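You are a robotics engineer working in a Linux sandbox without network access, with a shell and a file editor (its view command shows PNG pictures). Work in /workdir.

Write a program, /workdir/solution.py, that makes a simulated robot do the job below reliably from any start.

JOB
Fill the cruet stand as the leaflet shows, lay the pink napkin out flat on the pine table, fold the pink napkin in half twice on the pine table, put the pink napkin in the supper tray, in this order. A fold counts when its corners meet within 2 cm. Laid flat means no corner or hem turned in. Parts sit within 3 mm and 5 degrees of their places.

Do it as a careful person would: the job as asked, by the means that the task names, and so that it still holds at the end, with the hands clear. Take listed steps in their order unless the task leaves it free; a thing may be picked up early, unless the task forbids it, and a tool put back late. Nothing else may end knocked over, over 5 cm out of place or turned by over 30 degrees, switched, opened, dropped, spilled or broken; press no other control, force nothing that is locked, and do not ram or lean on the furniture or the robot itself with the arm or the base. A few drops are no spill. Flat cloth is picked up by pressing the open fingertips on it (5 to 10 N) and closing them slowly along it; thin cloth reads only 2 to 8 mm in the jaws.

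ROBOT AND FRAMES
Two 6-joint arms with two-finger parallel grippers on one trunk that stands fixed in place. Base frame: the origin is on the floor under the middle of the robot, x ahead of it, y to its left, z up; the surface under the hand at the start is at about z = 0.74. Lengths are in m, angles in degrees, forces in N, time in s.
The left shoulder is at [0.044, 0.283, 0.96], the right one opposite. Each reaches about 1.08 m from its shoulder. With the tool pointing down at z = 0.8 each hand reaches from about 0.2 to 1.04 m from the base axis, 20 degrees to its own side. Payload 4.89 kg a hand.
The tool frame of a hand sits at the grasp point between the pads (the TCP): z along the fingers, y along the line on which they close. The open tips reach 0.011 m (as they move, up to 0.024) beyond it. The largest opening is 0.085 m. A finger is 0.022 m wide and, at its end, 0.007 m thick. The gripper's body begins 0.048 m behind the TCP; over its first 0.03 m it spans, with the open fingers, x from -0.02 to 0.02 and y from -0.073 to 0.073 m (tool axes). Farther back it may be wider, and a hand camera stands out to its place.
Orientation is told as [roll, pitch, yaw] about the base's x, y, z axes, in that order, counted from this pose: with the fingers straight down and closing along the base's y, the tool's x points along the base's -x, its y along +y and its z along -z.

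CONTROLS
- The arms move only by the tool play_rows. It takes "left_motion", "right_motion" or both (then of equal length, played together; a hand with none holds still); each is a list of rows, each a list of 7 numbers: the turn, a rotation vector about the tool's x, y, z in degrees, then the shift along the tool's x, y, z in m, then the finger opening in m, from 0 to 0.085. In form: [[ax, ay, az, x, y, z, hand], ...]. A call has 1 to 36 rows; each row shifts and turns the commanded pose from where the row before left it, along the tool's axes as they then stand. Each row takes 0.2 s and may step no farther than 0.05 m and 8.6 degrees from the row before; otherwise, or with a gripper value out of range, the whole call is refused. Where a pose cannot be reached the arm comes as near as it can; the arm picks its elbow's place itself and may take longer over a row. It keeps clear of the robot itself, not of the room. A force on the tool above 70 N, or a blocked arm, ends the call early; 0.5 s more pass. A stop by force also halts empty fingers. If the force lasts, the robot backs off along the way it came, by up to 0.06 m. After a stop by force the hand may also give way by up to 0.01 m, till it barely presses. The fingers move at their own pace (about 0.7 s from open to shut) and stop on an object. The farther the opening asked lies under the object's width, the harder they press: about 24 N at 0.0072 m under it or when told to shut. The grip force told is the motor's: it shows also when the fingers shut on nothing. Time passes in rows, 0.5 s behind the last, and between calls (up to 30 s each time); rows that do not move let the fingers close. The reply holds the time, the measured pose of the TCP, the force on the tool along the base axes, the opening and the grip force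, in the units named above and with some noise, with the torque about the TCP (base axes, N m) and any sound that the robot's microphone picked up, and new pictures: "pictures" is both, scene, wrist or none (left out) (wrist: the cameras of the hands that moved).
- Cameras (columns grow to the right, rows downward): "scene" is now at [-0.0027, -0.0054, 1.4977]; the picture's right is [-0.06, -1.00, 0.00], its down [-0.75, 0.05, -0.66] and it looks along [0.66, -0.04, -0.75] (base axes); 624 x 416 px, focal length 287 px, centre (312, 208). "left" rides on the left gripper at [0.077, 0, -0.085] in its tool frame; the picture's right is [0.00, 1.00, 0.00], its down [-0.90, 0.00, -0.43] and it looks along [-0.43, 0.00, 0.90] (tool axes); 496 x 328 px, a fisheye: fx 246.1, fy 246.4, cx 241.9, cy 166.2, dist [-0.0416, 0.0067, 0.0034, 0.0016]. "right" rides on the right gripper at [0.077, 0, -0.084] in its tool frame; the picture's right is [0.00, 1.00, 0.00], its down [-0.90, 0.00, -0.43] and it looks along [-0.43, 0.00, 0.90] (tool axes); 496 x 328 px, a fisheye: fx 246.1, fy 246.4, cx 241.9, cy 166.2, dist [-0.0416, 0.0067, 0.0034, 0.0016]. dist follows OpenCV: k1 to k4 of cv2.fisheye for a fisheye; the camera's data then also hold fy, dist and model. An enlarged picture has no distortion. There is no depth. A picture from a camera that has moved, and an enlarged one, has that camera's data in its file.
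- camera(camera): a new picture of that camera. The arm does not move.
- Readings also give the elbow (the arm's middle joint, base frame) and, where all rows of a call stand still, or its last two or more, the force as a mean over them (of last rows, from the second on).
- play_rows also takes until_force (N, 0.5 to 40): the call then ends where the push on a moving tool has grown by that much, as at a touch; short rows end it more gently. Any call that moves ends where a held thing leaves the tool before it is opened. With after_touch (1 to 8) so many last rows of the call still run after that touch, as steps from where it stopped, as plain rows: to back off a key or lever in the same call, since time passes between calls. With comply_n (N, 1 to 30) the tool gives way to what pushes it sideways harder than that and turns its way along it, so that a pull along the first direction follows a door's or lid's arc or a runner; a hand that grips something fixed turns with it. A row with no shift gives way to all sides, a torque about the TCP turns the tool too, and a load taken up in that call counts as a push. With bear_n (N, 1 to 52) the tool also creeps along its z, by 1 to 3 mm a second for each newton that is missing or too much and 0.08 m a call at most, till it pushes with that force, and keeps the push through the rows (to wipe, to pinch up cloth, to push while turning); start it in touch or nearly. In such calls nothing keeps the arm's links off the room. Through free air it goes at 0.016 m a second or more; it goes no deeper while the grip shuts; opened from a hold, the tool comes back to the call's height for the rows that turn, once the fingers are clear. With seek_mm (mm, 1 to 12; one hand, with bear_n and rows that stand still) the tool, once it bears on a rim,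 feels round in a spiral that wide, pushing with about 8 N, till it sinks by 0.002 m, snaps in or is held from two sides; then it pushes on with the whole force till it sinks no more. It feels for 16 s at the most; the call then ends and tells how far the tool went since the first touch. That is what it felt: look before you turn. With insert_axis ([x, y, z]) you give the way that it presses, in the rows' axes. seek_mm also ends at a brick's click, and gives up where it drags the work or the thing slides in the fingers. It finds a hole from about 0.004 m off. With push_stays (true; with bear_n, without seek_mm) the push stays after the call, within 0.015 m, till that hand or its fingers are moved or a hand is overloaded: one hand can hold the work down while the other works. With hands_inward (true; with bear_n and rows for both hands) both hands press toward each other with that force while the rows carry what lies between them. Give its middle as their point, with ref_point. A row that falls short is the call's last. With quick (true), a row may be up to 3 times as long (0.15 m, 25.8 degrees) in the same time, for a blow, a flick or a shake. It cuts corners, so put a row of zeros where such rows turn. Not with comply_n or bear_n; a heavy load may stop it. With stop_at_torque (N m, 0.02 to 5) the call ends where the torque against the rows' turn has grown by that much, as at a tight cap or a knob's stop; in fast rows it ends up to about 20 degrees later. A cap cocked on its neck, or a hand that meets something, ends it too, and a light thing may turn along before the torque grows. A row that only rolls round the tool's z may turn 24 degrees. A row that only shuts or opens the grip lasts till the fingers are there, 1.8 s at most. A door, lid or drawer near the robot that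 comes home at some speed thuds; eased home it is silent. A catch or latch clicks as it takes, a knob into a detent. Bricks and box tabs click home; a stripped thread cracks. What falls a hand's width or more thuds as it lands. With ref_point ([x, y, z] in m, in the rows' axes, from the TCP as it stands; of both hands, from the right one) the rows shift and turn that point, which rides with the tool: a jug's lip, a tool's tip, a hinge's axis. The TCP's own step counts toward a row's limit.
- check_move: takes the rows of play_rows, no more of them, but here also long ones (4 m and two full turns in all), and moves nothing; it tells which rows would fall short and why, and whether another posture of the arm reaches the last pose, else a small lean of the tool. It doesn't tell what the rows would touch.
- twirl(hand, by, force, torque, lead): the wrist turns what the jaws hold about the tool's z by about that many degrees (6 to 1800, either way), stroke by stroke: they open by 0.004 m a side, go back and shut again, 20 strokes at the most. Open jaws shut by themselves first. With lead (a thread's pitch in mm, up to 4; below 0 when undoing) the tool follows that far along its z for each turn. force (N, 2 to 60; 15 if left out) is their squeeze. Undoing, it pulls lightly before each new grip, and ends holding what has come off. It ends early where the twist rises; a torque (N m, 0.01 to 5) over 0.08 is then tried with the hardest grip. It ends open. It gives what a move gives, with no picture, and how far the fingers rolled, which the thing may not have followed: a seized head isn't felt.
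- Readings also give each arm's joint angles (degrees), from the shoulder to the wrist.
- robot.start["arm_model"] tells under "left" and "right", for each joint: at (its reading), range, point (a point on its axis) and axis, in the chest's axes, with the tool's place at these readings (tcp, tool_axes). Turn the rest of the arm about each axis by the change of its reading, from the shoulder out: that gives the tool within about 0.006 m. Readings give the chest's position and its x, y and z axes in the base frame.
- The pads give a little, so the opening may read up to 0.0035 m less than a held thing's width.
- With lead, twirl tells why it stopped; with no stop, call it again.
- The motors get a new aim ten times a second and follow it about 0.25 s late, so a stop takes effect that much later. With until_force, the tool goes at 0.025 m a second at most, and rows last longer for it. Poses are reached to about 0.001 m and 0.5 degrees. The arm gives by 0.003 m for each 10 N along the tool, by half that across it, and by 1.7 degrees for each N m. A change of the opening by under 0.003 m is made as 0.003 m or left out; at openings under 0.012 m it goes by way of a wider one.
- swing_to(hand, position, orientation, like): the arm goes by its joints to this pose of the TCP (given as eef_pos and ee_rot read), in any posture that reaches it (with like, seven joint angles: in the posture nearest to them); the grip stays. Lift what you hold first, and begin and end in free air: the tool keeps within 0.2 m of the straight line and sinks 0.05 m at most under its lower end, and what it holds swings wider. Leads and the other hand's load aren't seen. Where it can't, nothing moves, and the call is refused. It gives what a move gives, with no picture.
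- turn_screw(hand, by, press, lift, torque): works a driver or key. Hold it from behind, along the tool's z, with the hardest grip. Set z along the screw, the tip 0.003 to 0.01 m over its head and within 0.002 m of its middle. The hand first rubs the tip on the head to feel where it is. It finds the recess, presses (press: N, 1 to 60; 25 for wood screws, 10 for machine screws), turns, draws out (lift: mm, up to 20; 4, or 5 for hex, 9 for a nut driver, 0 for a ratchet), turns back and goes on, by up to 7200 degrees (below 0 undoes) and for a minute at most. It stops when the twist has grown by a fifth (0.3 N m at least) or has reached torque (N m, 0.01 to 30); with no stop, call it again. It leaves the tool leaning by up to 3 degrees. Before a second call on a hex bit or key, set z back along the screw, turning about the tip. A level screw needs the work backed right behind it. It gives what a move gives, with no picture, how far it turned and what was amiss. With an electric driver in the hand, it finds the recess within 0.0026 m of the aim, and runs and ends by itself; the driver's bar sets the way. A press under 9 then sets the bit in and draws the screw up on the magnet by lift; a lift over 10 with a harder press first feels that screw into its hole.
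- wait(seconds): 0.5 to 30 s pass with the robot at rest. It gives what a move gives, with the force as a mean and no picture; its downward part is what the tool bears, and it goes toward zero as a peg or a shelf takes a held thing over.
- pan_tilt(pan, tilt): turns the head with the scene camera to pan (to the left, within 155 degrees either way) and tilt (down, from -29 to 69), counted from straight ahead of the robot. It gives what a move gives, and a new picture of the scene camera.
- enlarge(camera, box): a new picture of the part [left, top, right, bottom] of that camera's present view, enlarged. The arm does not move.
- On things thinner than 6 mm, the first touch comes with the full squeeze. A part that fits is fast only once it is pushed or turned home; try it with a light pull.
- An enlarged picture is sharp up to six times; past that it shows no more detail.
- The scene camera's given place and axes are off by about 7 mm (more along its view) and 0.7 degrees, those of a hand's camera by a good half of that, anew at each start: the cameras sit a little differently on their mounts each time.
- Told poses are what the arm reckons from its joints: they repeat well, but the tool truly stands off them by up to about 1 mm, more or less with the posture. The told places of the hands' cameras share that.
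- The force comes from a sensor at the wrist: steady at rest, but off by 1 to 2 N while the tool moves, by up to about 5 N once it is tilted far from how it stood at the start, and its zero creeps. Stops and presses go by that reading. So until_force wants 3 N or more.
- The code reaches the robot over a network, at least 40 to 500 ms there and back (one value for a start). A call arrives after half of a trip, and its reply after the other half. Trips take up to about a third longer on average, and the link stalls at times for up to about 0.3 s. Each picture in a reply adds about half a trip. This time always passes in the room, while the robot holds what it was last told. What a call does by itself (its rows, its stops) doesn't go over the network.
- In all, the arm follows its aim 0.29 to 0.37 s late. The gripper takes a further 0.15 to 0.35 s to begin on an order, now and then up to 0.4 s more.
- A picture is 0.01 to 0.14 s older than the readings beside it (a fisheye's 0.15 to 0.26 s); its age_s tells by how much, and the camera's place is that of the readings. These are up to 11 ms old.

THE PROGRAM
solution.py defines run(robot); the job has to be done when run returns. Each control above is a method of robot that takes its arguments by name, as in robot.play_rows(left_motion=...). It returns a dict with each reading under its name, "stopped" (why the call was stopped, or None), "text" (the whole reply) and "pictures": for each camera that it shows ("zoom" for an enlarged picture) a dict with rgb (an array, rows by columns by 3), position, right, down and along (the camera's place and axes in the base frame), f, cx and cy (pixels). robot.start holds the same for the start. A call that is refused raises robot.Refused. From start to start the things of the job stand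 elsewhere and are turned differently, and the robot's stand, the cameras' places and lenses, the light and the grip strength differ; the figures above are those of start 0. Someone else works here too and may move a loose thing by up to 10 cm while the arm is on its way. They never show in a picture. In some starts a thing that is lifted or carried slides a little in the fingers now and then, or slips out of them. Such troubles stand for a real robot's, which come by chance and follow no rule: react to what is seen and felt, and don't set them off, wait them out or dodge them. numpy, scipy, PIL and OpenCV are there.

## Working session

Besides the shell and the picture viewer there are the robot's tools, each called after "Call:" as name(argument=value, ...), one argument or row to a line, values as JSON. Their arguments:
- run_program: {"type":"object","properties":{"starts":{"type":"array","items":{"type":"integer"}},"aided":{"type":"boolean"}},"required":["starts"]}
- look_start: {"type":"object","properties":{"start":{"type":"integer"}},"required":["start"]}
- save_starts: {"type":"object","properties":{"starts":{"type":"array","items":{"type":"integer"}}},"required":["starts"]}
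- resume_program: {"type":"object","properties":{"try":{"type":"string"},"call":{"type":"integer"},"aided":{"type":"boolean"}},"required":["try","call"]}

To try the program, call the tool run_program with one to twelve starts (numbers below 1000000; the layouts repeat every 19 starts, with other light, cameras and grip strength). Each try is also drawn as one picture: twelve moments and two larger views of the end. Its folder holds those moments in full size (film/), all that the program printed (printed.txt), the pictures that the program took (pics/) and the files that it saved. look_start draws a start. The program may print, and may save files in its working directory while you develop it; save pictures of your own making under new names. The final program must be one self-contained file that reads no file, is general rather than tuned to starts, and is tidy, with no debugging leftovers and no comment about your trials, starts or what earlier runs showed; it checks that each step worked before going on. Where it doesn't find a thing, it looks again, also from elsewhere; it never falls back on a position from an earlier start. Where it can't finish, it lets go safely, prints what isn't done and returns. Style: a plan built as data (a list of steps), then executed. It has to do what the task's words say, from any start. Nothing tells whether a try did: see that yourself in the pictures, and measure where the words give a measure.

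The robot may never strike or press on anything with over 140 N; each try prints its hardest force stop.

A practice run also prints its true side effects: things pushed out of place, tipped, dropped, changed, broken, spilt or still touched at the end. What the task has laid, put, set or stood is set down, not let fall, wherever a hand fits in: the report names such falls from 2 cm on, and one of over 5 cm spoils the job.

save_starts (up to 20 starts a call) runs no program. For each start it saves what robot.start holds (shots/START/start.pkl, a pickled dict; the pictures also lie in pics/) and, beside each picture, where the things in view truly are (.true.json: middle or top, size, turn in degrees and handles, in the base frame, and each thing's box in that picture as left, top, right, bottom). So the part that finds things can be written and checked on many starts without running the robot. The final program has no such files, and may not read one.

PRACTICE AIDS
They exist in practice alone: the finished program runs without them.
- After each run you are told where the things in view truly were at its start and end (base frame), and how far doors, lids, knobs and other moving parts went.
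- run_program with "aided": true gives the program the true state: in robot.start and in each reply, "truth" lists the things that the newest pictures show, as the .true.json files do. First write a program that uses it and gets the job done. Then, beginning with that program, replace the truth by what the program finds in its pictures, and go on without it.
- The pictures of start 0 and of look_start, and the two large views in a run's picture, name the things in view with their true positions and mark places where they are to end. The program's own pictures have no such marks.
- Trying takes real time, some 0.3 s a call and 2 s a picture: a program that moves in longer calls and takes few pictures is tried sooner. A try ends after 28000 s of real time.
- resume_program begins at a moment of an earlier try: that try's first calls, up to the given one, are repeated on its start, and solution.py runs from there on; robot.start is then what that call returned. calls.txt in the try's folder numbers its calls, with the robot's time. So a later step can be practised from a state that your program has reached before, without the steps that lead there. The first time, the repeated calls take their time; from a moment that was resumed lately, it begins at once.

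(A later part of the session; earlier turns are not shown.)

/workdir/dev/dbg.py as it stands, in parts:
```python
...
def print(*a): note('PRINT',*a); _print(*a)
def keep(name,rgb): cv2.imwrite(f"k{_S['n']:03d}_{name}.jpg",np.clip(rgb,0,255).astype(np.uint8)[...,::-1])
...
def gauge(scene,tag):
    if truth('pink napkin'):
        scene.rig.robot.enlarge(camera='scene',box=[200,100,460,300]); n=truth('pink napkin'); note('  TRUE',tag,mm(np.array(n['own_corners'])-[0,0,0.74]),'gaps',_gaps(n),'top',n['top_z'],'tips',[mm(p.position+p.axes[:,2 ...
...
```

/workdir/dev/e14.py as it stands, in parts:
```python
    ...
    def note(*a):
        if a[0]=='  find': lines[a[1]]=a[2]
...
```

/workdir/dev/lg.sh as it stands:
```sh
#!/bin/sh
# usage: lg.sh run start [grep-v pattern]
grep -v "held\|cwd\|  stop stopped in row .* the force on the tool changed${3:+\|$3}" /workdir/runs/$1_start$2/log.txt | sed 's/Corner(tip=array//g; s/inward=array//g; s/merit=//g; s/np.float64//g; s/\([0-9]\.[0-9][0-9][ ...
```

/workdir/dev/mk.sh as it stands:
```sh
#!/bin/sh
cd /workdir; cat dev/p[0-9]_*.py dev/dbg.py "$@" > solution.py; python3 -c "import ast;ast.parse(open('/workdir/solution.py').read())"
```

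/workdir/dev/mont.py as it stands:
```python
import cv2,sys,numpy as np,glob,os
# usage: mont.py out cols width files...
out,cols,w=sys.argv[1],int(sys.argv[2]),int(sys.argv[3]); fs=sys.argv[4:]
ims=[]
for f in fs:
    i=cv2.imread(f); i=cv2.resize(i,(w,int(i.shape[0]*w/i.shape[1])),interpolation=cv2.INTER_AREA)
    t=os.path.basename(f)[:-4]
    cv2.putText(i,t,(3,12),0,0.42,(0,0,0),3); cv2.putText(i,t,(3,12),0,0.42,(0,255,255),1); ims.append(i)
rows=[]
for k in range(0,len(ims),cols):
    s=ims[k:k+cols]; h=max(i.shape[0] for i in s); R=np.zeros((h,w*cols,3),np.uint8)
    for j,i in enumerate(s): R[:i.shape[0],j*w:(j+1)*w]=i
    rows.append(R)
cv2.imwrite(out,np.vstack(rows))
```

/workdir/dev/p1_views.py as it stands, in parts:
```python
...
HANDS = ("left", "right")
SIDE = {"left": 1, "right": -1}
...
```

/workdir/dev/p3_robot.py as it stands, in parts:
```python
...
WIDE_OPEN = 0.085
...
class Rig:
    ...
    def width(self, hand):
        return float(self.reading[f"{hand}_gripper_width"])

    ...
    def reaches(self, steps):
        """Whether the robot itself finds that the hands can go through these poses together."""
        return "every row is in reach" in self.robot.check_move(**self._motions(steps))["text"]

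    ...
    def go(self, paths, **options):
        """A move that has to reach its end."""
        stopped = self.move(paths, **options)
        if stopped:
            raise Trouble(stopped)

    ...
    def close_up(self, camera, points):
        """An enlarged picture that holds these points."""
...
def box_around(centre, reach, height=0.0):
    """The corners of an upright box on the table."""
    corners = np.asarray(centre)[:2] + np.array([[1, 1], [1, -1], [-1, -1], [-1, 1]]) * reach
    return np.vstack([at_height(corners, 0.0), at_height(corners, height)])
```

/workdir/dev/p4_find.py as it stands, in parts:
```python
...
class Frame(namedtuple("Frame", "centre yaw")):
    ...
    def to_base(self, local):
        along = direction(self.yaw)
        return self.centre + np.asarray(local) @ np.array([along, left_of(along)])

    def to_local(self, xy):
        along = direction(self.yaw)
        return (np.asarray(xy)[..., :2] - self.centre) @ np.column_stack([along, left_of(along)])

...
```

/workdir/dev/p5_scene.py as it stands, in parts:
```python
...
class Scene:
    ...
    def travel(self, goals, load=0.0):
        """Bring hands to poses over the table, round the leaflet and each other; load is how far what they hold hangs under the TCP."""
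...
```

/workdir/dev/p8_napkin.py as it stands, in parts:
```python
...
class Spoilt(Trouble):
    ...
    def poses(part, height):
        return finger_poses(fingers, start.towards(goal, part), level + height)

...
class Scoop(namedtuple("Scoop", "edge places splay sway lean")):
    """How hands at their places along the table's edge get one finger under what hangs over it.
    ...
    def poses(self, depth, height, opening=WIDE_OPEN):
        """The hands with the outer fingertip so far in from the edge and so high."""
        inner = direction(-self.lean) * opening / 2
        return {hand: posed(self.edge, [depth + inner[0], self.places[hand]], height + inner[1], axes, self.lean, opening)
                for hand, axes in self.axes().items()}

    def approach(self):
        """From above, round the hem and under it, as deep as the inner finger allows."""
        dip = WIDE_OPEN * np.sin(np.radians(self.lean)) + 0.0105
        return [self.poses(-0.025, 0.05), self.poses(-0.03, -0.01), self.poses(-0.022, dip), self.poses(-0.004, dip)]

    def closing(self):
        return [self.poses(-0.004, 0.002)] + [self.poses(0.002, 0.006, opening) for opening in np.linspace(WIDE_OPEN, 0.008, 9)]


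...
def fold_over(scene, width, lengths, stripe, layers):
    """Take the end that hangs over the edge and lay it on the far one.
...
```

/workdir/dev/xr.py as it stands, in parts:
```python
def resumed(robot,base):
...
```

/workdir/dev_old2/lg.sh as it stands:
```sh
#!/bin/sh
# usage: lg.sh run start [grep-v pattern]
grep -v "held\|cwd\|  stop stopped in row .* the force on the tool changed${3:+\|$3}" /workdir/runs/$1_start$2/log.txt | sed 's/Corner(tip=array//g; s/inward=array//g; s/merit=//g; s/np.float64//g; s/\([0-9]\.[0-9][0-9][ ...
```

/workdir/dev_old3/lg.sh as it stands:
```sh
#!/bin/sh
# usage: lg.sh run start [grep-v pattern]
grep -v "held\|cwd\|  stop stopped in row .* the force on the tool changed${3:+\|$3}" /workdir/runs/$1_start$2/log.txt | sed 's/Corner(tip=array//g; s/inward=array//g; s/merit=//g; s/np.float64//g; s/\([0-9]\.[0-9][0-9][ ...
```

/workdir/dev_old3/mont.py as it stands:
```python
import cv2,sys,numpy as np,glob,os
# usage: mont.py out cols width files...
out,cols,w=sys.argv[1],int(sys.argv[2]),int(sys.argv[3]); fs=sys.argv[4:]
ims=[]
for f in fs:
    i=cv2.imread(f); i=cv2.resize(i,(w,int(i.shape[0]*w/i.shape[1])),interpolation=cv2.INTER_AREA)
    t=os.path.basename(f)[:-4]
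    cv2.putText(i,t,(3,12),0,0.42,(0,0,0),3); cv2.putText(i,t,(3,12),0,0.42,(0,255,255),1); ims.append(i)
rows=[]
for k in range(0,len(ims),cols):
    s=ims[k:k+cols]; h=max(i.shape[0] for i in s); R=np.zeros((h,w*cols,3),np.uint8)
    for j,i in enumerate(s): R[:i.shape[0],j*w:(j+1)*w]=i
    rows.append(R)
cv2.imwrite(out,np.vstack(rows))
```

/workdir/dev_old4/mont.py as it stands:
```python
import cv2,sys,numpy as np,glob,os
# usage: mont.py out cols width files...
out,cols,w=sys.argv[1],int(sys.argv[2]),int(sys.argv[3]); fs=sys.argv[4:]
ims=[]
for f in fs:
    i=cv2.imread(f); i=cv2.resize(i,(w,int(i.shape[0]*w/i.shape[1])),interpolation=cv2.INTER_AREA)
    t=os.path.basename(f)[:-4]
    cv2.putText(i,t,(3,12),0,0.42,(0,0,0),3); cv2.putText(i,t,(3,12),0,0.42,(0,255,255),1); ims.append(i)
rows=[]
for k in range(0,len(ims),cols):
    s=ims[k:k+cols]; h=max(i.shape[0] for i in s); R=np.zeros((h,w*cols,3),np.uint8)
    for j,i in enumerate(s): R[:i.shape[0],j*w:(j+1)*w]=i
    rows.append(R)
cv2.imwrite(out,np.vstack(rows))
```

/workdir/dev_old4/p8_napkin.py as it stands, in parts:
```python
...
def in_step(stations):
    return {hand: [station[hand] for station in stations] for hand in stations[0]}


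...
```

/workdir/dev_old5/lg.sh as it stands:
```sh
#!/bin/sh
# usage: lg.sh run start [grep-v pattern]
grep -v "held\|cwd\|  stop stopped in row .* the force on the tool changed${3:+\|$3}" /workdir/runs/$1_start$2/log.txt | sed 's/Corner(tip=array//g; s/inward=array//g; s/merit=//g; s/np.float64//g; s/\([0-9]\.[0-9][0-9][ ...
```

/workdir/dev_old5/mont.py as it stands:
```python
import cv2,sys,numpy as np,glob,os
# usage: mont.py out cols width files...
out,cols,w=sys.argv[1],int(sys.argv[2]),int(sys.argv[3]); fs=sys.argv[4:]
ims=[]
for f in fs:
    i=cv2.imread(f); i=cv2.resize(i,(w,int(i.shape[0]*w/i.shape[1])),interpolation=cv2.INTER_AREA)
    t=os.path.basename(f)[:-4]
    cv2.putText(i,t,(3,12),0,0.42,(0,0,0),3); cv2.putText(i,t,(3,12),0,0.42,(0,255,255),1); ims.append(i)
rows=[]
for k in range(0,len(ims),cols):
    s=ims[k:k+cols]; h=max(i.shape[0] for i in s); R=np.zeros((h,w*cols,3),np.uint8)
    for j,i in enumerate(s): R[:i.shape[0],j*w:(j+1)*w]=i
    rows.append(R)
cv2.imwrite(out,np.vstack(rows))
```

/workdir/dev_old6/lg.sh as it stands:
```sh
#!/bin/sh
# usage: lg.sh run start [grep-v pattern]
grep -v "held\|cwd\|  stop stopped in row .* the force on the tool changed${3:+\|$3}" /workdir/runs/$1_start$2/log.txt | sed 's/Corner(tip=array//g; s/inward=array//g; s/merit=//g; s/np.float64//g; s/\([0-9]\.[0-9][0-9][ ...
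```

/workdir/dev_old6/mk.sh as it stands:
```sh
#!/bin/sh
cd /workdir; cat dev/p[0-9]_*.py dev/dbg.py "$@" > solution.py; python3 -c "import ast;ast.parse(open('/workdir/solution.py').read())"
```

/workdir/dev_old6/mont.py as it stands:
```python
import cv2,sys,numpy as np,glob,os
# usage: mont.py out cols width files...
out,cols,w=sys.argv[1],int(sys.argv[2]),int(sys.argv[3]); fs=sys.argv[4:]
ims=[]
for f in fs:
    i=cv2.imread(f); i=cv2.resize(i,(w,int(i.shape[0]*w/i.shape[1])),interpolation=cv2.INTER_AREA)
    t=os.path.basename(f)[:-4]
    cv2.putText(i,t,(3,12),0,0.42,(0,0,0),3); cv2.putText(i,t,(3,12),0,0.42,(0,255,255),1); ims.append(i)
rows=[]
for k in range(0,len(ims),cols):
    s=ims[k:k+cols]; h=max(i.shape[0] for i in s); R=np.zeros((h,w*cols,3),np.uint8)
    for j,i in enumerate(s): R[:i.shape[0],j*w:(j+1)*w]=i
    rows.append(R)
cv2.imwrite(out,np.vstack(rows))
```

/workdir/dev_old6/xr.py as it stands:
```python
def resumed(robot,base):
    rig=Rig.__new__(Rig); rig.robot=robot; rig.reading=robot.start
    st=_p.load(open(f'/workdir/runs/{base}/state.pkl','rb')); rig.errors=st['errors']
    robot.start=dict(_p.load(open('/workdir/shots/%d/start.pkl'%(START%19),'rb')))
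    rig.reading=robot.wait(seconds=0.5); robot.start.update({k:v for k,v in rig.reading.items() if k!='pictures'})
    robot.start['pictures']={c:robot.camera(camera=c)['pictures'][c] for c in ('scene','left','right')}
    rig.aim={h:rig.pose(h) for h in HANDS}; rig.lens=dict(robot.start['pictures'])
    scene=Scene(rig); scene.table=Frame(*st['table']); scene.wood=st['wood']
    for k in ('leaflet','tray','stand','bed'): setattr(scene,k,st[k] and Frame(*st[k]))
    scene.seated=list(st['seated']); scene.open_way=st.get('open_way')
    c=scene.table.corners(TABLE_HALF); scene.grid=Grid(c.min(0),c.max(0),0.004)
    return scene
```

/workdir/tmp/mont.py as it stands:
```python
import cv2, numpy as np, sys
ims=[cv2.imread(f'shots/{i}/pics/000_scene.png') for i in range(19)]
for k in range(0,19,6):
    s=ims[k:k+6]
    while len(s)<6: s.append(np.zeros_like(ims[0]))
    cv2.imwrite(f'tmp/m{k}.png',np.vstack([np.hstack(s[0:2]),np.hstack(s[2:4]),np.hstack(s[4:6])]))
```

Call:
resume_program(
  try="051_start4",
  call=264,
  aided=true,
)

```text
start 4: the program ran to its end; ended at 621 s after 104 calls; force stops 0; side effects: none; picture: runs/052_start4/film.png
truly, at the start (base frame, m): cruet stand middle [0.784, 0.389, 0.779], turned -109.0 degrees; salt pot middle [0.591, 0.169, 0.773], turned -102.0 degrees; pepper pot middle [0.583, 0.302, 0.773], turned 34.0 degrees; vinegar bottle middle [0.543, 0.388, 0.789], turned -69.0 degrees; oil bottle middle [0.605, 0.377, 0.789], turned 178.0 degrees; mustard pot middle [0.623, 0.569, 0.761], turned 112.0 degrees; mustard lid middle [0.455, 0.445, 0.753], turned -162.0 degrees; pink napkin middle [0.556, 0.035, 0.76], its own corners [[0.59, 0.12, 0.741], [0.626, 0.009, 0.741], [0.524, -0.072,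 0.741], [0.423, 0.09, 0.741]], 30% lying open; pine table top [0.75, 0.03, 0.74], turned -90.0 degrees; supper tray top [0.707, -0.247, 0.744], turned -99.0 degrees; supper tray middle [0.707, -0.247, 0.749], turned -99.0 degrees
truly, at the end (base frame, m): cruet stand middle [0.784, 0.389, 0.779], turned -109.0 degrees; salt pot middle [0.812, 0.483, 0.781], turned -29.0 degrees; pepper pot middle [0.797, 0.439, 0.781], turned -116.0 degrees; vinegar bottle middle [0.783, 0.394, 0.797], turned -75.0 degrees; oil bottle middle [0.766, 0.346, 0.797], turned -155.0 degrees; mustard pot middle [0.749, 0.299, 0.769], turned 148.0 degrees; mustard lid middle [0.749, 0.299, 0.796], turned -92.0 degrees; pink napkin middle [0.7, -0.249, 0.747], its own corners [[0.645, -0.162, 0.753], [0.65, -0.162, 0.749], [0.648, -0.16, 0.748], [0.643, -0.168, 0.756]], 26% lying open; pine table top [0.75, 0.03, 0.74], turned -90.0 degrees; supper tray top [0.707, -0.247, 0.744], turned -99.0 degrees
undone []
```

```bash
cd /workdir; W=190 dev/lg.sh 052 4 | grep -v "  find\|  stand \|shape? [12]\|  tray 0" | cut -c1-200 | head -40; grep -n "w0.00\|w0.01" runs/052_start4/moves.txt | sed -n 1,5p | cut -c1-260
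```

```text
[4 922s] STEP look over the table
[4 922s] STEP set the salt pot in its place in the cruet stand
[4 922s] STEP set the pepper pot in its place in the cruet stand
[4 922s] STEP set the vinegar bottle in its place in the cruet stand
[4 922s] STEP set the oil bottle in its place in the cruet stand
[4 922s] STEP set the mustard pot in its place in the cruet stand
[4 922s] STEP set the mustard lid in its place in the cruet stand
[4 922s] STEP make room for the napkin
[4 922s] STEP lay the napkin out flat
[4 922s] STEP fold the napkin in half
[7 926s]   corner seen-expected [1,-2] true-expected [[-19,1,-9]]
[8 927s]   corner seen-expected [0,-1] true-expected [[-12,0,-15]]
[12 944s]   TRUE scooped -30 0 [[389,232,31],[402,-67,7],[687,-83,2],[692,227,1]] gaps [300,435,305,285,413,310] top 0.771 tips [[402,201,7],[404,-45,6]]
[14 946s]   bites [0.029 0.033] 0.078
[18 967s]   corner seen-expected [-2,-7] true-expected [[0,-7,1]]
[19 969s]   corner seen-expected [0,-3] true-expected [[0,-5,2]]
[21 988s]   corner seen-expected [3,0] true-expected [[-7,1,33],[2,0,1]]
[22 990s]   corner seen-expected [0,-1] true-expected [[-30,8,19],[1,-1,3]]
[22 990s]   lean 45 gaps [0.002 0.    ]
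[23 992s]   TRUE landed [[628,228,33],[603,-72,19],[634,-81,3],[637,227,1]] gaps [301,311,33,36,301,308] top 0.773 tips [[607,198,15],[602,-50,16]]
[28 1010s] CLOTH area 0.554 open 0.52 top 0.763 [[635,232,1],[613,-72,23],[634,-81,3],[637,228,1]] gaps [306,313,4,30,302,309]
[28 1010s]   top stripe 0.077 0.078 [317,159,315,156] -0.000
[28 1010s]   crease 0.019
[28 1010s]   crease 0.015
[28 1010s] STEP fold the napkin in half again
[31 1014s] CLOTH area 0.554 open 0.52 top 0.763 [[635,232,1],[613,-72,23],[634,-81,3],[637,228,1]] gaps [306,313,4,30,302,309]
[33 1020s]   corner seen-expected [3,0] true-expected []
[34 1021s]   corner seen-expected [4,-3] true-expected []
[40 1053s]   TRUE turned [[382,156,-6],[686,134,22],[696,153,3],[388,158,-8]] gaps [306,314,7,29,300,308] top 0.762 tips [[419,80,57],[654,81,55]]
[43 1058s]   corner seen-expected [1,-1] true-expected [[-18,-2,-6],[-12,0,-8]]
[44 1059s]   corner seen-expected [0,0] true-expected []
[48 1078s]   TRUE scooped -30 0 [[389,150,33],[680,132,23],[690,151,3],[392,153,27]] gaps [292,302,7,29,289,299] top 0.773 tips [[403,139,7],[402,19,6]]
[50 1081s]   bites [0.032 0.030] 0.077
[54 1108s]   corner seen-expected [0,-4] true-expected [[-8,-22,22],[2,-2,3]]
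[55 1110s]   corner seen-expected [2,1] true-expected []
[57 1136s]   corner seen-expected None true-expected [[-9,-5,37],[-8,-6,10],[3,0,3],[-13,-3,35]]
[58 1138s]   corner seen-expected [0,-2] true-expected []
[58 1138s]   lean 45 gaps [0. 0.]
[59 1141s]   TRUE landed [[625,149,37],[626,148,10],[637,154,3],[621,151,35]] gaps [27,36,5,14,26,36] top 0.779 tips [[604,137,17],[609,18,17]]
[64 1167s] CLOTH area 0.279 open 0.27 top 0.755 [[644,152,4],[642,148,2],[644,151,1],[637,154,9]] gaps [5,3,9,4,10,11]
35:10 t473.6 play_rows left_motion=15 right_motion=15 L [0.3938, 0.2015, 0.7701] [29.8, 0.0, -89.9] F[0.7, -0.2, 0.4] w0.007 g0.0 R [0.3946, -0.0449, 0.769] [-30.3, 0.1, 89.7] F[1.2, 0.4, 0.2] w0.0059 g1.0 
36:11 t475.4 play_rows left_motion=5 right_motion=5 L [0.3902, 0.2014, 0.7686] [29.9, -0.1, -89.9] F[1.5, -0.6, 2.7] w0.0015 g40.8 R [0.3912, -0.045, 0.7671] [-30.3, 0.1, 90.0] F[1.0, 0.3, 0.8] w0.0037 g41.1 
41:16 t478.7 play_rows left_motion=8 right_motion=8 L [0.4003, 0.2018, 0.8395] [-0.1, -0.3, -89.9] F[-0.3, -0.3, 0.0] w0.0015 g40.7 R [0.4006, -0.0446, 0.839] [-0.1, 0.2, 89.9] F[0.1, -0.5, -1.1] w0.0037 g40.4 
42:17 t480.9 play_rows left_motion=7 right_motion=7 L [0.4855, 0.2021, 0.8835] [-16.0, -0.2, -89.8] F[-0.9, 0.4, 0.0] w0.0015 g41.4 R [0.4776, -0.0448, 0.8837] [15.6, 0.2, 90.0] F[-1.1, 0.1, -0.7] w0.0037 g40.6 
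45:20 t485.1 play_rows left_motion=15 right_motion=15 L [0.6246, 0.1977, 0.7724] [-45.2, -0.1, -89.8] F[-1.3, 1.3, 1.1] w0.0015 g40.4 R [0.6188, -0.0499, 0.7737] [44.5, 0.3, 90.0] F[-1.0, -0.3, 0.3] w0.0037 g40.7 
```

```bash
cd /workdir; python3 - <<'E'
def sub(f,a,b):
    s=open(f).read(); assert s.count(a)==1,(f,a,s.count(a)); open(f,'w').write(s.replace(a,b))
sub('dev/p8_napkin.py','''    def approach(self):
        """From above, round the hem and under it, as deep as the inner finger allows."""
        dip = WIDE_OPEN * np.sin(np.radians(self.lean)) + 0.0105
        return [self.poses(-0.025, 0.05), self.poses(-0.03, -0.01), self.poses(-0.022, dip), self.poses(-0.004, dip)]

    def closing(self):
        return [self.poses(-0.004, 0.002)] + [self.poses(0.002, 0.006, opening) for opening in np.linspace(WIDE_OPEN, 0.008, 9)]
''','''    def dip(self):
        """The outer fingertip's lowest height that the inner finger allows."""
        return WIDE_OPEN * np.sin(np.radians(self.lean)) + 0.0105

    def approach(self):
        """From above, round the hem and under it."""
        return [self.poses(-0.025, 0.05), self.poses(-0.03, -0.01), self.poses(-0.022, self.dip()), self.poses(-0.004, self.dip())]

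    def closing(self):
        """Up in an arc, which swings the hem round the edge without buckling it, and then together."""
        arc = [self.poses(-0.011, 0.7 * self.dip()), self.poses(-0.012, 0.37 * self.dip()), self.poses(-0.004, 0.002)]
        return arc + [self.poses(0.002, 0.006, opening) for opening in np.linspace(WIDE_OPEN, 0.008, 9)]
''')
E
cat > dev/x14.py <<'E'
def _run(robot):
    scene=resumed(robot,'051_start4')
    _go=scene.rig.go
    try: fold_over(scene,0.311,(0.316,0.315),0.078,1)
    except Trouble as t: print(t)
E
sh dev/mk.sh dev/xr.py dev/x14.py; python3 dev/mont.py tmp/m.png 3 620 runs/052_start4/k028_cloth.jpg $(ls runs/052_start4/pics/*right.png | sed -n 3,4p)
```

```text
(no output)
```

Call:
resume_program(
  try="051_start4",
  call=264,
  aided=true,
)

```text
start 4: the program ran to its end; ended at 477 s after 12 calls; force stops 0; side effects: supper napkin is still touched; picture: runs/053_start4/film.png
truly, at the start (base frame, m): cruet stand middle [0.784, 0.389, 0.779], turned -109.0 degrees; salt pot middle [0.591, 0.169, 0.773], turned -102.0 degrees; pepper pot middle [0.583, 0.302, 0.773], turned 34.0 degrees; vinegar bottle middle [0.543, 0.388, 0.789], turned -69.0 degrees; oil bottle middle [0.605, 0.377, 0.789], turned 178.0 degrees; mustard pot middle [0.623, 0.569, 0.761], turned 112.0 degrees; mustard lid middle [0.455, 0.445, 0.753], turned -162.0 degrees; pink napkin middle [0.556, 0.035, 0.76], its own corners [[0.59, 0.12, 0.741], [0.626, 0.009, 0.741], [0.524, -0.072, 0.741], [0.423, 0.09, 0.741]], 30% lying open; pine table top [0.75, 0.03, 0.74], turned -90.0 degrees; supper tray top [0.707, -0.247, 0.744], turned -99.0 degrees; supper tray middle [0.707, -0.247, 0.749], turned -99.0 degrees
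truly, at the end (base frame, m): cruet stand middle [0.784, 0.389, 0.779], turned -109.0 degrees; salt pot middle [0.812, 0.483, 0.781], turned -29.0 degrees; pepper pot middle [0.797, 0.439, 0.781], turned -116.0 degrees; vinegar bottle middle [0.783, 0.394, 0.797], turned -75.0 degrees; oil bottle middle [0.766, 0.346, 0.797], turned -155.0 degrees; mustard pot middle [0.749, 0.299, 0.769], turned 148.0 degrees; mustard lid middle [0.749, 0.299, 0.796], turned -92.0 degrees; pink napkin middle [0.535, 0.077, 0.741], its own corners [[0.388, 0.229, 0.772], [0.39, -0.078, 0.727], [0.695, -0.078, 0.742], [0.69, 0.232, 0.741]], 97% lying open; pine table top [0.75, 0.03, 0.74], turned -90.0 degrees; supper tray top [0.707, -0.247, 0.744], turned -99.0 degrees; supper tray middle [0.707, -0.247, 0.749], turned -99.0 degrees
the right hand does not hold the napkin
```

```bash
cd /workdir; W=190 dev/lg.sh 053 4 | grep -v "  find\|  stand \|shape? [12]\|  tray 0" | cut -c1-200 | head -40; grep -n "w0.00\|w0.01" runs/053_start4/moves.txt | sed -n 1,4p | cut -c1-260
```

```text
[7 14s]   corner seen-expected [1,-2] true-expected [[-19,1,-9]]
[8 15s]   corner seen-expected [0,-1] true-expected [[-12,0,-15]]
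[12 39s]   TRUE scooped -30 0 [[388,229,32],[390,-78,-13],[695,-78,2],[690,232,1]] gaps [310,435,304,305,432,310] top 0.772 tips [[402,202,7],[403,-46,6]]
[12 39s] PRINT the right hand does not hold the napkin
[12 39s] END
35:10 t474.6 play_rows left_motion=17 right_motion=17 L [0.3933, 0.2016, 0.7694] [30.1, -0.1, -89.9] F[0.7, -0.3, 1.1] w0.007 g0.0 R [0.3944, -0.0452, 0.7693] [-30.3, 0.1, 89.9] F[1.0, 1.1, 1.2] w0.007 g0.0 
36:11 t476.4 play_rows left_motion=5 right_motion=5 L [0.3897, 0.2016, 0.7683] [30.3, -0.2, -89.9] F[1.3, 0.6, 3.6] w0.0015 g41.2 R [0.3905, -0.0455, 0.7673] [-30.3, 0.1, 89.9] F[1.5, 0.2, 0.5] w0.0 g30.8 
```

View /workdir/tmp/m.png

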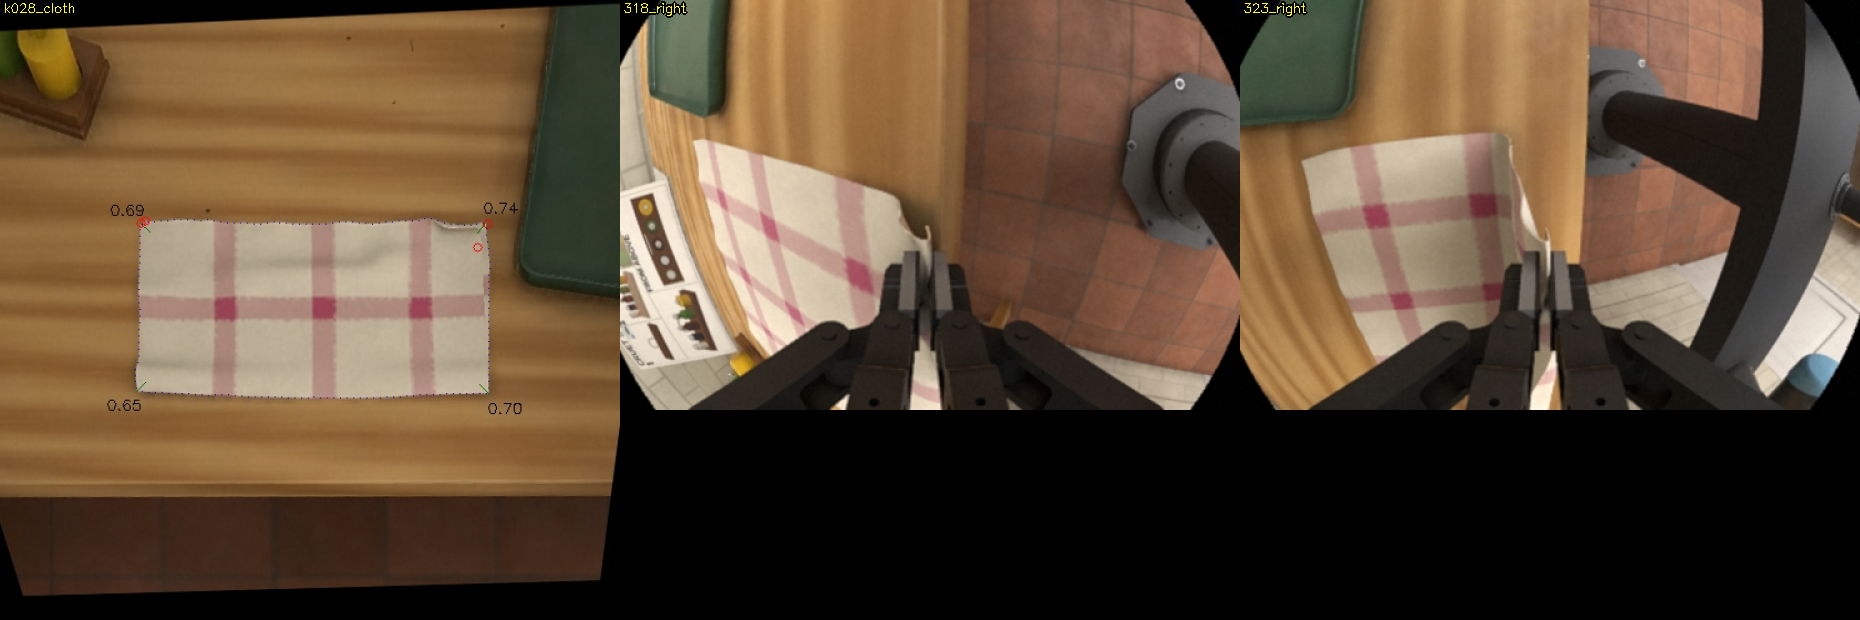

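```bash
cd /workdir; python3 - <<'E'
def sub(f,a,b):
    s=open(f).read(); assert s.count(a)==1,(f,a,s.count(a)); open(f,'w').write(s.replace(a,b))
sub('dev/p8_napkin.py','''        arc = [self.poses(-0.011, 0.7 * self.dip()), self.poses(-0.012, 0.37 * self.dip()), self.poses(-0.004, 0.002)]
''','''        arc = [self.poses(depth, height) for depth, height in ((-0.003, -0.023), (-0.009, -0.014), (-0.009, -0.006), (-0.004, 0.002))]
''')
E
cat > dev/x14.py <<'E'
def _run(robot):
    scene=resumed(robot,'051_start4'); rig=scene.rig; bed=scene.bed
    places={h:(0.311/2-0.032)*SIDE[h] for h in HANDS}; places['left']=bed.to_local([0.4,0.2015])[1]; places['right']=bed.to_local([0.4,-0.045])[1]
    way=Scoop(bed,places,0,0,LEAN)
    note(rig.reaches(way.approach()))
    scene.travel(way.approach()[0])
    rig.go(in_step(way.approach()[1:-1]), speed=0.1)
    for i,p in enumerate(way.approach()[-1:]+way.closing()[:5]):
        rig.go(in_step([p]), speed=0.05); gauge(scene,i); keep('r%d'%i,rig.close_up('right',box_around(bed.to_base([0,places['right']-0.01]),0.04)).rgb)
    rig.go(in_step(way.closing()[5:]), speed=0.05)
    rig.go(in_step([way.poses(0.002, 0.006, 0.0)]), rest=4)
    gauge(scene,'scooped'); note([rig.width(h) for h in HANDS])
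LEAN=-30
E
sh dev/mk.sh dev/xr.py dev/x14.py
```

```text
(no output)
```

Call:
resume_program(
  try="051_start4",
  call=264,
  aided=true,
)

```text
start 4: the program ran to its end; ended at 482 s after 28 calls; force stops 0; side effects: supper napkin is still touched; picture: runs/054_start4/film.png
truly, at the start (base frame, m): cruet stand middle [0.784, 0.389, 0.779], turned -109.0 degrees; salt pot middle [0.591, 0.169, 0.773], turned -102.0 degrees; pepper pot middle [0.583, 0.302, 0.773], turned 34.0 degrees; vinegar bottle middle [0.543, 0.388, 0.789], turned -69.0 degrees; oil bottle middle [0.605, 0.377, 0.789], turned 178.0 degrees; mustard pot middle [0.623, 0.569, 0.761], turned 112.0 degrees; mustard lid middle [0.455, 0.445, 0.753], turned -162.0 degrees; pink napkin middle [0.556, 0.035, 0.76], its own corners [[0.59, 0.12, 0.741], [0.626, 0.009, 0.741], [0.524, -0.072, 0.741], [0.423, 0.09, 0.741]], 30% lying open; pine table top [0.75, 0.03, 0.74], turned -90.0 degrees; supper tray top [0.707, -0.247, 0.744], turned -99.0 degrees; supper tray middle [0.707, -0.247, 0.749], turned -99.0 degrees
truly, at the end (base frame, m): cruet stand middle [0.784, 0.389, 0.779], turned -109.0 degrees; pepper pot middle [0.797, 0.439, 0.781], turned -116.0 degrees; vinegar bottle middle [0.783, 0.394, 0.797], turned -75.0 degrees; oil bottle middle [0.766, 0.346, 0.797], turned -155.0 degrees; mustard pot middle [0.749, 0.299, 0.769], turned 148.0 degrees; mustard lid middle [0.749, 0.299, 0.796], turned -92.0 degrees; pink napkin middle [0.527, 0.072, 0.742], its own corners [[0.39, 0.233, 0.772], [0.402, -0.063, 0.744], [0.673, -0.093, 0.743], [0.692, 0.218, 0.741]], 96% lying open; pine table top [0.75, 0.03, 0.74], turned -90.0 degrees; supper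 tray top [0.707, -0.247, 0.744], turned -99.0 degrees; supper tray middle [0.707, -0.247, 0.749], turned -99.0 degrees
```

```bash
cd /workdir; cut -c1-220 runs/054_start4/log.txt; python3 dev/mont.py tmp/m.png 3 500 runs/054_start4/k*_r*.jpg
```

```text
[0 0s sim0] cwd /workdir/runs/054_start4
[5 10s sim464] True
[9 18s sim470]   TRUE 0 [[382, 236, -8], [389, -76, -15], [695, -79, 2], [694, 230, 1]] gaps [312, 444, 312, 306, 432, 309] top 0.746 tips [[439, 202, -22], [441, -45, -22]]
[12 24s sim472]   TRUE 1 [[384, 236, 1], [393, -76, -13], [695, -79, 2], [694, 230, 1]] gaps [312, 443, 310, 302, 429, 309] top 0.751 tips [[441, 202, -14], [442, -45, -13]]
[15 31s sim474]   TRUE 2 [[380, 236, 6], [391, -74, -9], [695, -79, 2], [694, 230, 1]] gaps [311, 445, 314, 304, 429, 309] top 0.753 tips [[435, 202, -4], [436, -44, -5]]
[18 37s sim475]   TRUE 3 [[382, 235, 13], [394, -73, -4], [695, -79, 2], [694, 230, 1]] gaps [309, 443, 312, 301, 426, 309] top 0.758 tips [[435, 201, 4], [436, -45, 4]]
[21 42s sim476]   TRUE 4 [[387, 234, 22], [400, -72, 3], [695, -79, 2], [694, 230, 1]] gaps [307, 440, 308, 295, 421, 309] top 0.765 tips [[440, 202, 12], [441, -45, 12]]
[24 48s sim478]   TRUE 5 [[391, 234, 26], [406, -73, 12], [695, -79, 2], [694, 230, 1]] gaps [308, 437, 304, 289, 418, 309] top 0.771 tips [[446, 202, 16], [446, -45, 16]]
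[28 65s sim482]   TRUE scooped [[390, 233, 32], [402, -63, 4], [673, -93, 3], [692, 218, 1]] gaps [298, 433, 304, 273, 404, 312] top 0.772 tips [[403, 202, 7], [404, -45, 6]]
[28 65s sim482] [0.0015, 0.0015]
[28 65s sim482] END
```

View /workdir/tmp/m.png

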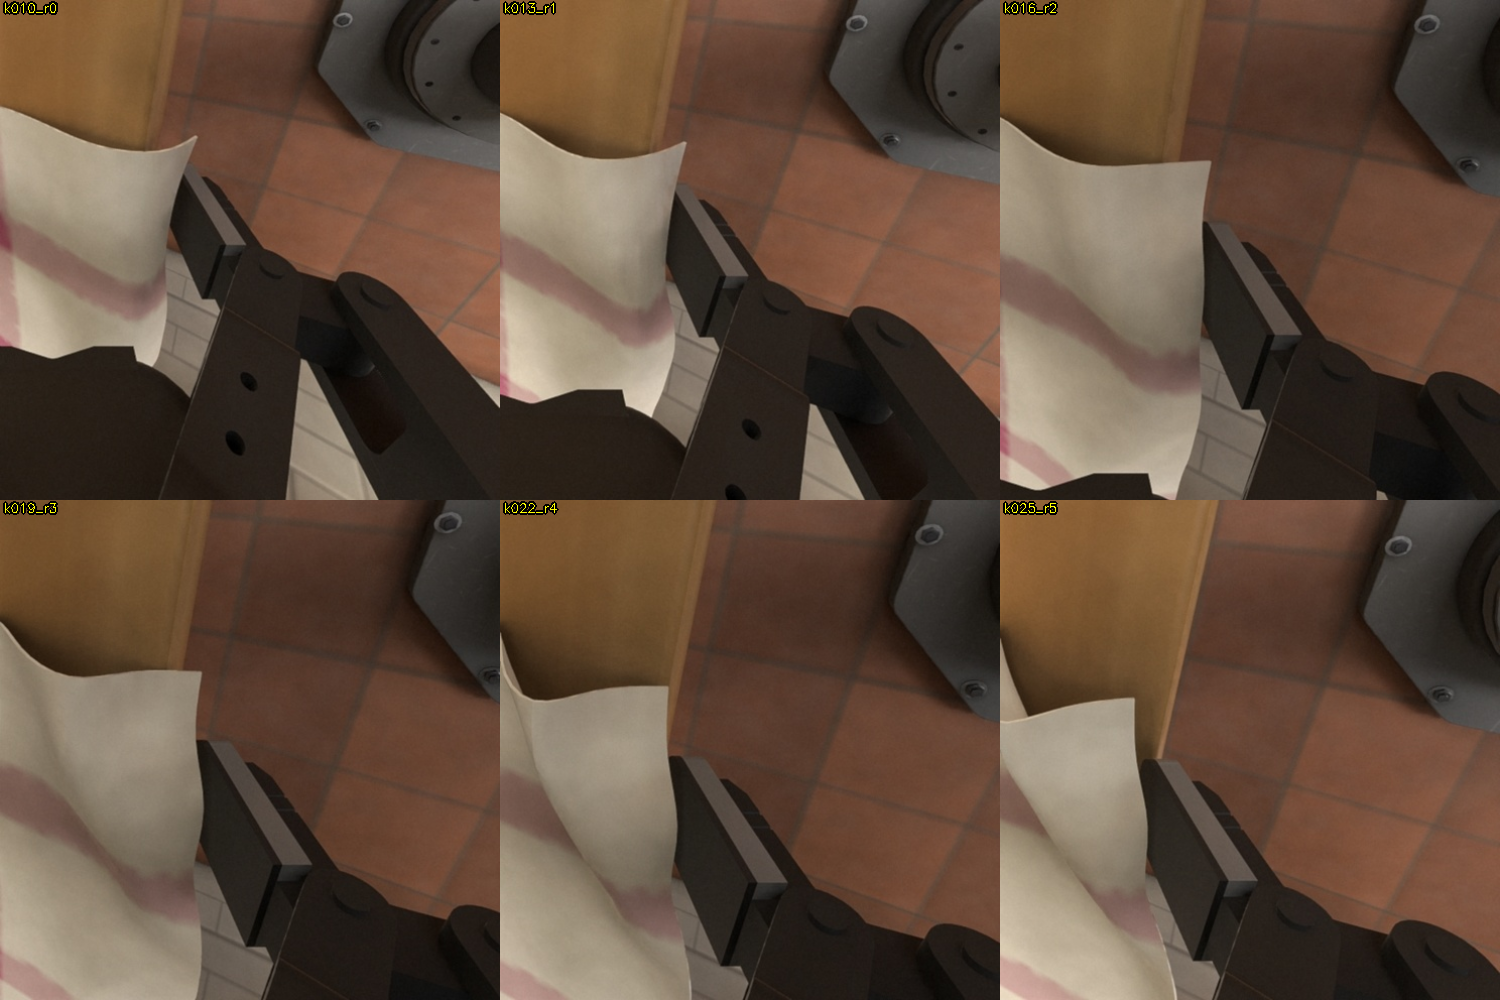

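```bash
cd /workdir; python3 - <<'E'
def sub(f,a,b):
    s=open(f).read(); assert s.count(a)==1,(f,a,s.count(a)); open(f,'w').write(s.replace(a,b))
sub('dev/p8_napkin.py','''((-0.003, -0.023), (-0.009, -0.014), (-0.009, -0.006), (-0.004, 0.002))]''','''((-0.003, -0.02), (-0.011, -0.012), (-0.015, -0.003), (-0.014, 0.008), (-0.008, 0.015), (-0.001, 0.004))]''')
sub('dev/x14.py','closing()[:5]','closing()[:7]'); sub('dev/x14.py','closing()[5:]','closing()[7:]')
E
sh dev/mk.sh dev/xr.py dev/x14.py
```

```text
(no output)
```

Call:
resume_program(
  try="051_start4",
  call=264,
  aided=true,
)

```text
start 4: the program ran to its end; ended at 486 s after 34 calls; force stops 0; side effects: supper napkin is still touched; picture: runs/055_start4/film.png
truly, at the start (base frame, m): cruet stand middle [0.784, 0.389, 0.779], turned -109.0 degrees; salt pot middle [0.591, 0.169, 0.773], turned -102.0 degrees; pepper pot middle [0.583, 0.302, 0.773], turned 34.0 degrees; vinegar bottle middle [0.543, 0.388, 0.789], turned -69.0 degrees; oil bottle middle [0.605, 0.377, 0.789], turned 178.0 degrees; mustard pot middle [0.623, 0.569, 0.761], turned 112.0 degrees; mustard lid middle [0.455, 0.445, 0.753], turned -162.0 degrees; pink napkin middle [0.556, 0.035, 0.76], its own corners [[0.59, 0.12, 0.741], [0.626, 0.009, 0.741], [0.524, -0.072, 0.741], [0.423, 0.09, 0.741]], 30% lying open; pine table top [0.75, 0.03, 0.74], turned -90.0 degrees; supper tray top [0.707, -0.247, 0.744], turned -99.0 degrees; supper tray middle [0.707, -0.247, 0.749], turned -99.0 degrees
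truly, at the end (base frame, m): cruet stand middle [0.784, 0.389, 0.779], turned -109.0 degrees; pepper pot middle [0.797, 0.439, 0.781], turned -116.0 degrees; vinegar bottle middle [0.783, 0.394, 0.797], turned -75.0 degrees; oil bottle middle [0.766, 0.346, 0.797], turned -155.0 degrees; mustard pot middle [0.749, 0.299, 0.769], turned 148.0 degrees; mustard lid middle [0.749, 0.299, 0.796], turned -92.0 degrees; pink napkin middle [0.538, 0.077, 0.741], its own corners [[0.396, 0.235, 0.753], [0.414, -0.061, 0.743], [0.695, -0.078, 0.742], [0.694, 0.23, 0.741]], 97% lying open; pine table top [0.75, 0.03, 0.74], turned -90.0 degrees; supper tray top [0.707, -0.247, 0.744], turned -99.0 degrees; supper tray middle [0.707, -0.247, 0.749], turned -99.0 degrees
```

```bash
cd /workdir; cut -c1-220 runs/055_start4/log.txt; python3 dev/mont.py tmp/m.png 4 400 runs/055_start4/k*_r*.jpg
```

```text
[0 0s sim0] cwd /workdir/runs/055_start4
[5 12s sim464] True
[9 22s sim470]   TRUE 0 [[382, 236, -8], [389, -76, -15], [695, -79, 2], [694, 230, 1]] gaps [312, 444, 312, 306, 432, 309] top 0.746 tips [[439, 202, -22], [441, -45, -22]]
[12 30s sim472]   TRUE 1 [[382, 235, 7], [395, -74, -14], [695, -79, 2], [694, 230, 1]] gaps [310, 443, 312, 300, 427, 309] top 0.75 tips [[441, 202, -11], [441, -45, -10]]
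[15 37s sim474]   TRUE 2 [[380, 236, 5], [389, -72, -13], [695, -79, 2], [694, 230, 1]] gaps [309, 445, 314, 306, 429, 309] top 0.75 tips [[433, 201, -2], [434, -45, -3]]
[18 44s sim475]   TRUE 3 [[380, 236, 7], [386, -72, -6], [695, -79, 2], [694, 230, 1]] gaps [308, 446, 314, 309, 431, 309] top 0.752 tips [[429, 201, 7], [430, -45, 6]]
[21 51s sim477]   TRUE 4 [[383, 235, 16], [385, -70, 2], [695, -79, 2], [694, 230, 1]] gaps [305, 443, 311, 310, 431, 309] top 0.756 tips [[430, 201, 18], [430, -45, 17]]
[24 58s sim478]   TRUE 5 [[392, 233, 27], [393, -72, 13], [695, -79, 2], [694, 230, 1]] gaps [305, 436, 303, 302, 427, 309] top 0.767 tips [[436, 202, 25], [437, -45, 25]]
[27 65s sim480]   TRUE 6 [[403, 234, 15], [407, -70, 1], [695, -79, 2], [694, 230, 1]] gaps [304, 428, 291, 288, 415, 309] top 0.767 tips [[443, 202, 14], [444, -45, 14]]
[30 71s sim481]   TRUE 7 [[408, 234, 18], [411, -70, 6], [695, -79, 2], [694, 230, 1]] gaps [304, 425, 287, 284, 412, 309] top 0.771 tips [[446, 202, 16], [446, -45, 16]]
[34 92s sim486]   TRUE scooped [[396, 235, 13], [414, -61, 3], [695, -78, 2], [694, 230, 1]] gaps [297, 433, 298, 282, 404, 308] top 0.76 tips [[402, 201, 7], [404, -45, 7]]
[34 92s sim486] [0.0015, 0.0015]
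[34 92s sim486] END
```

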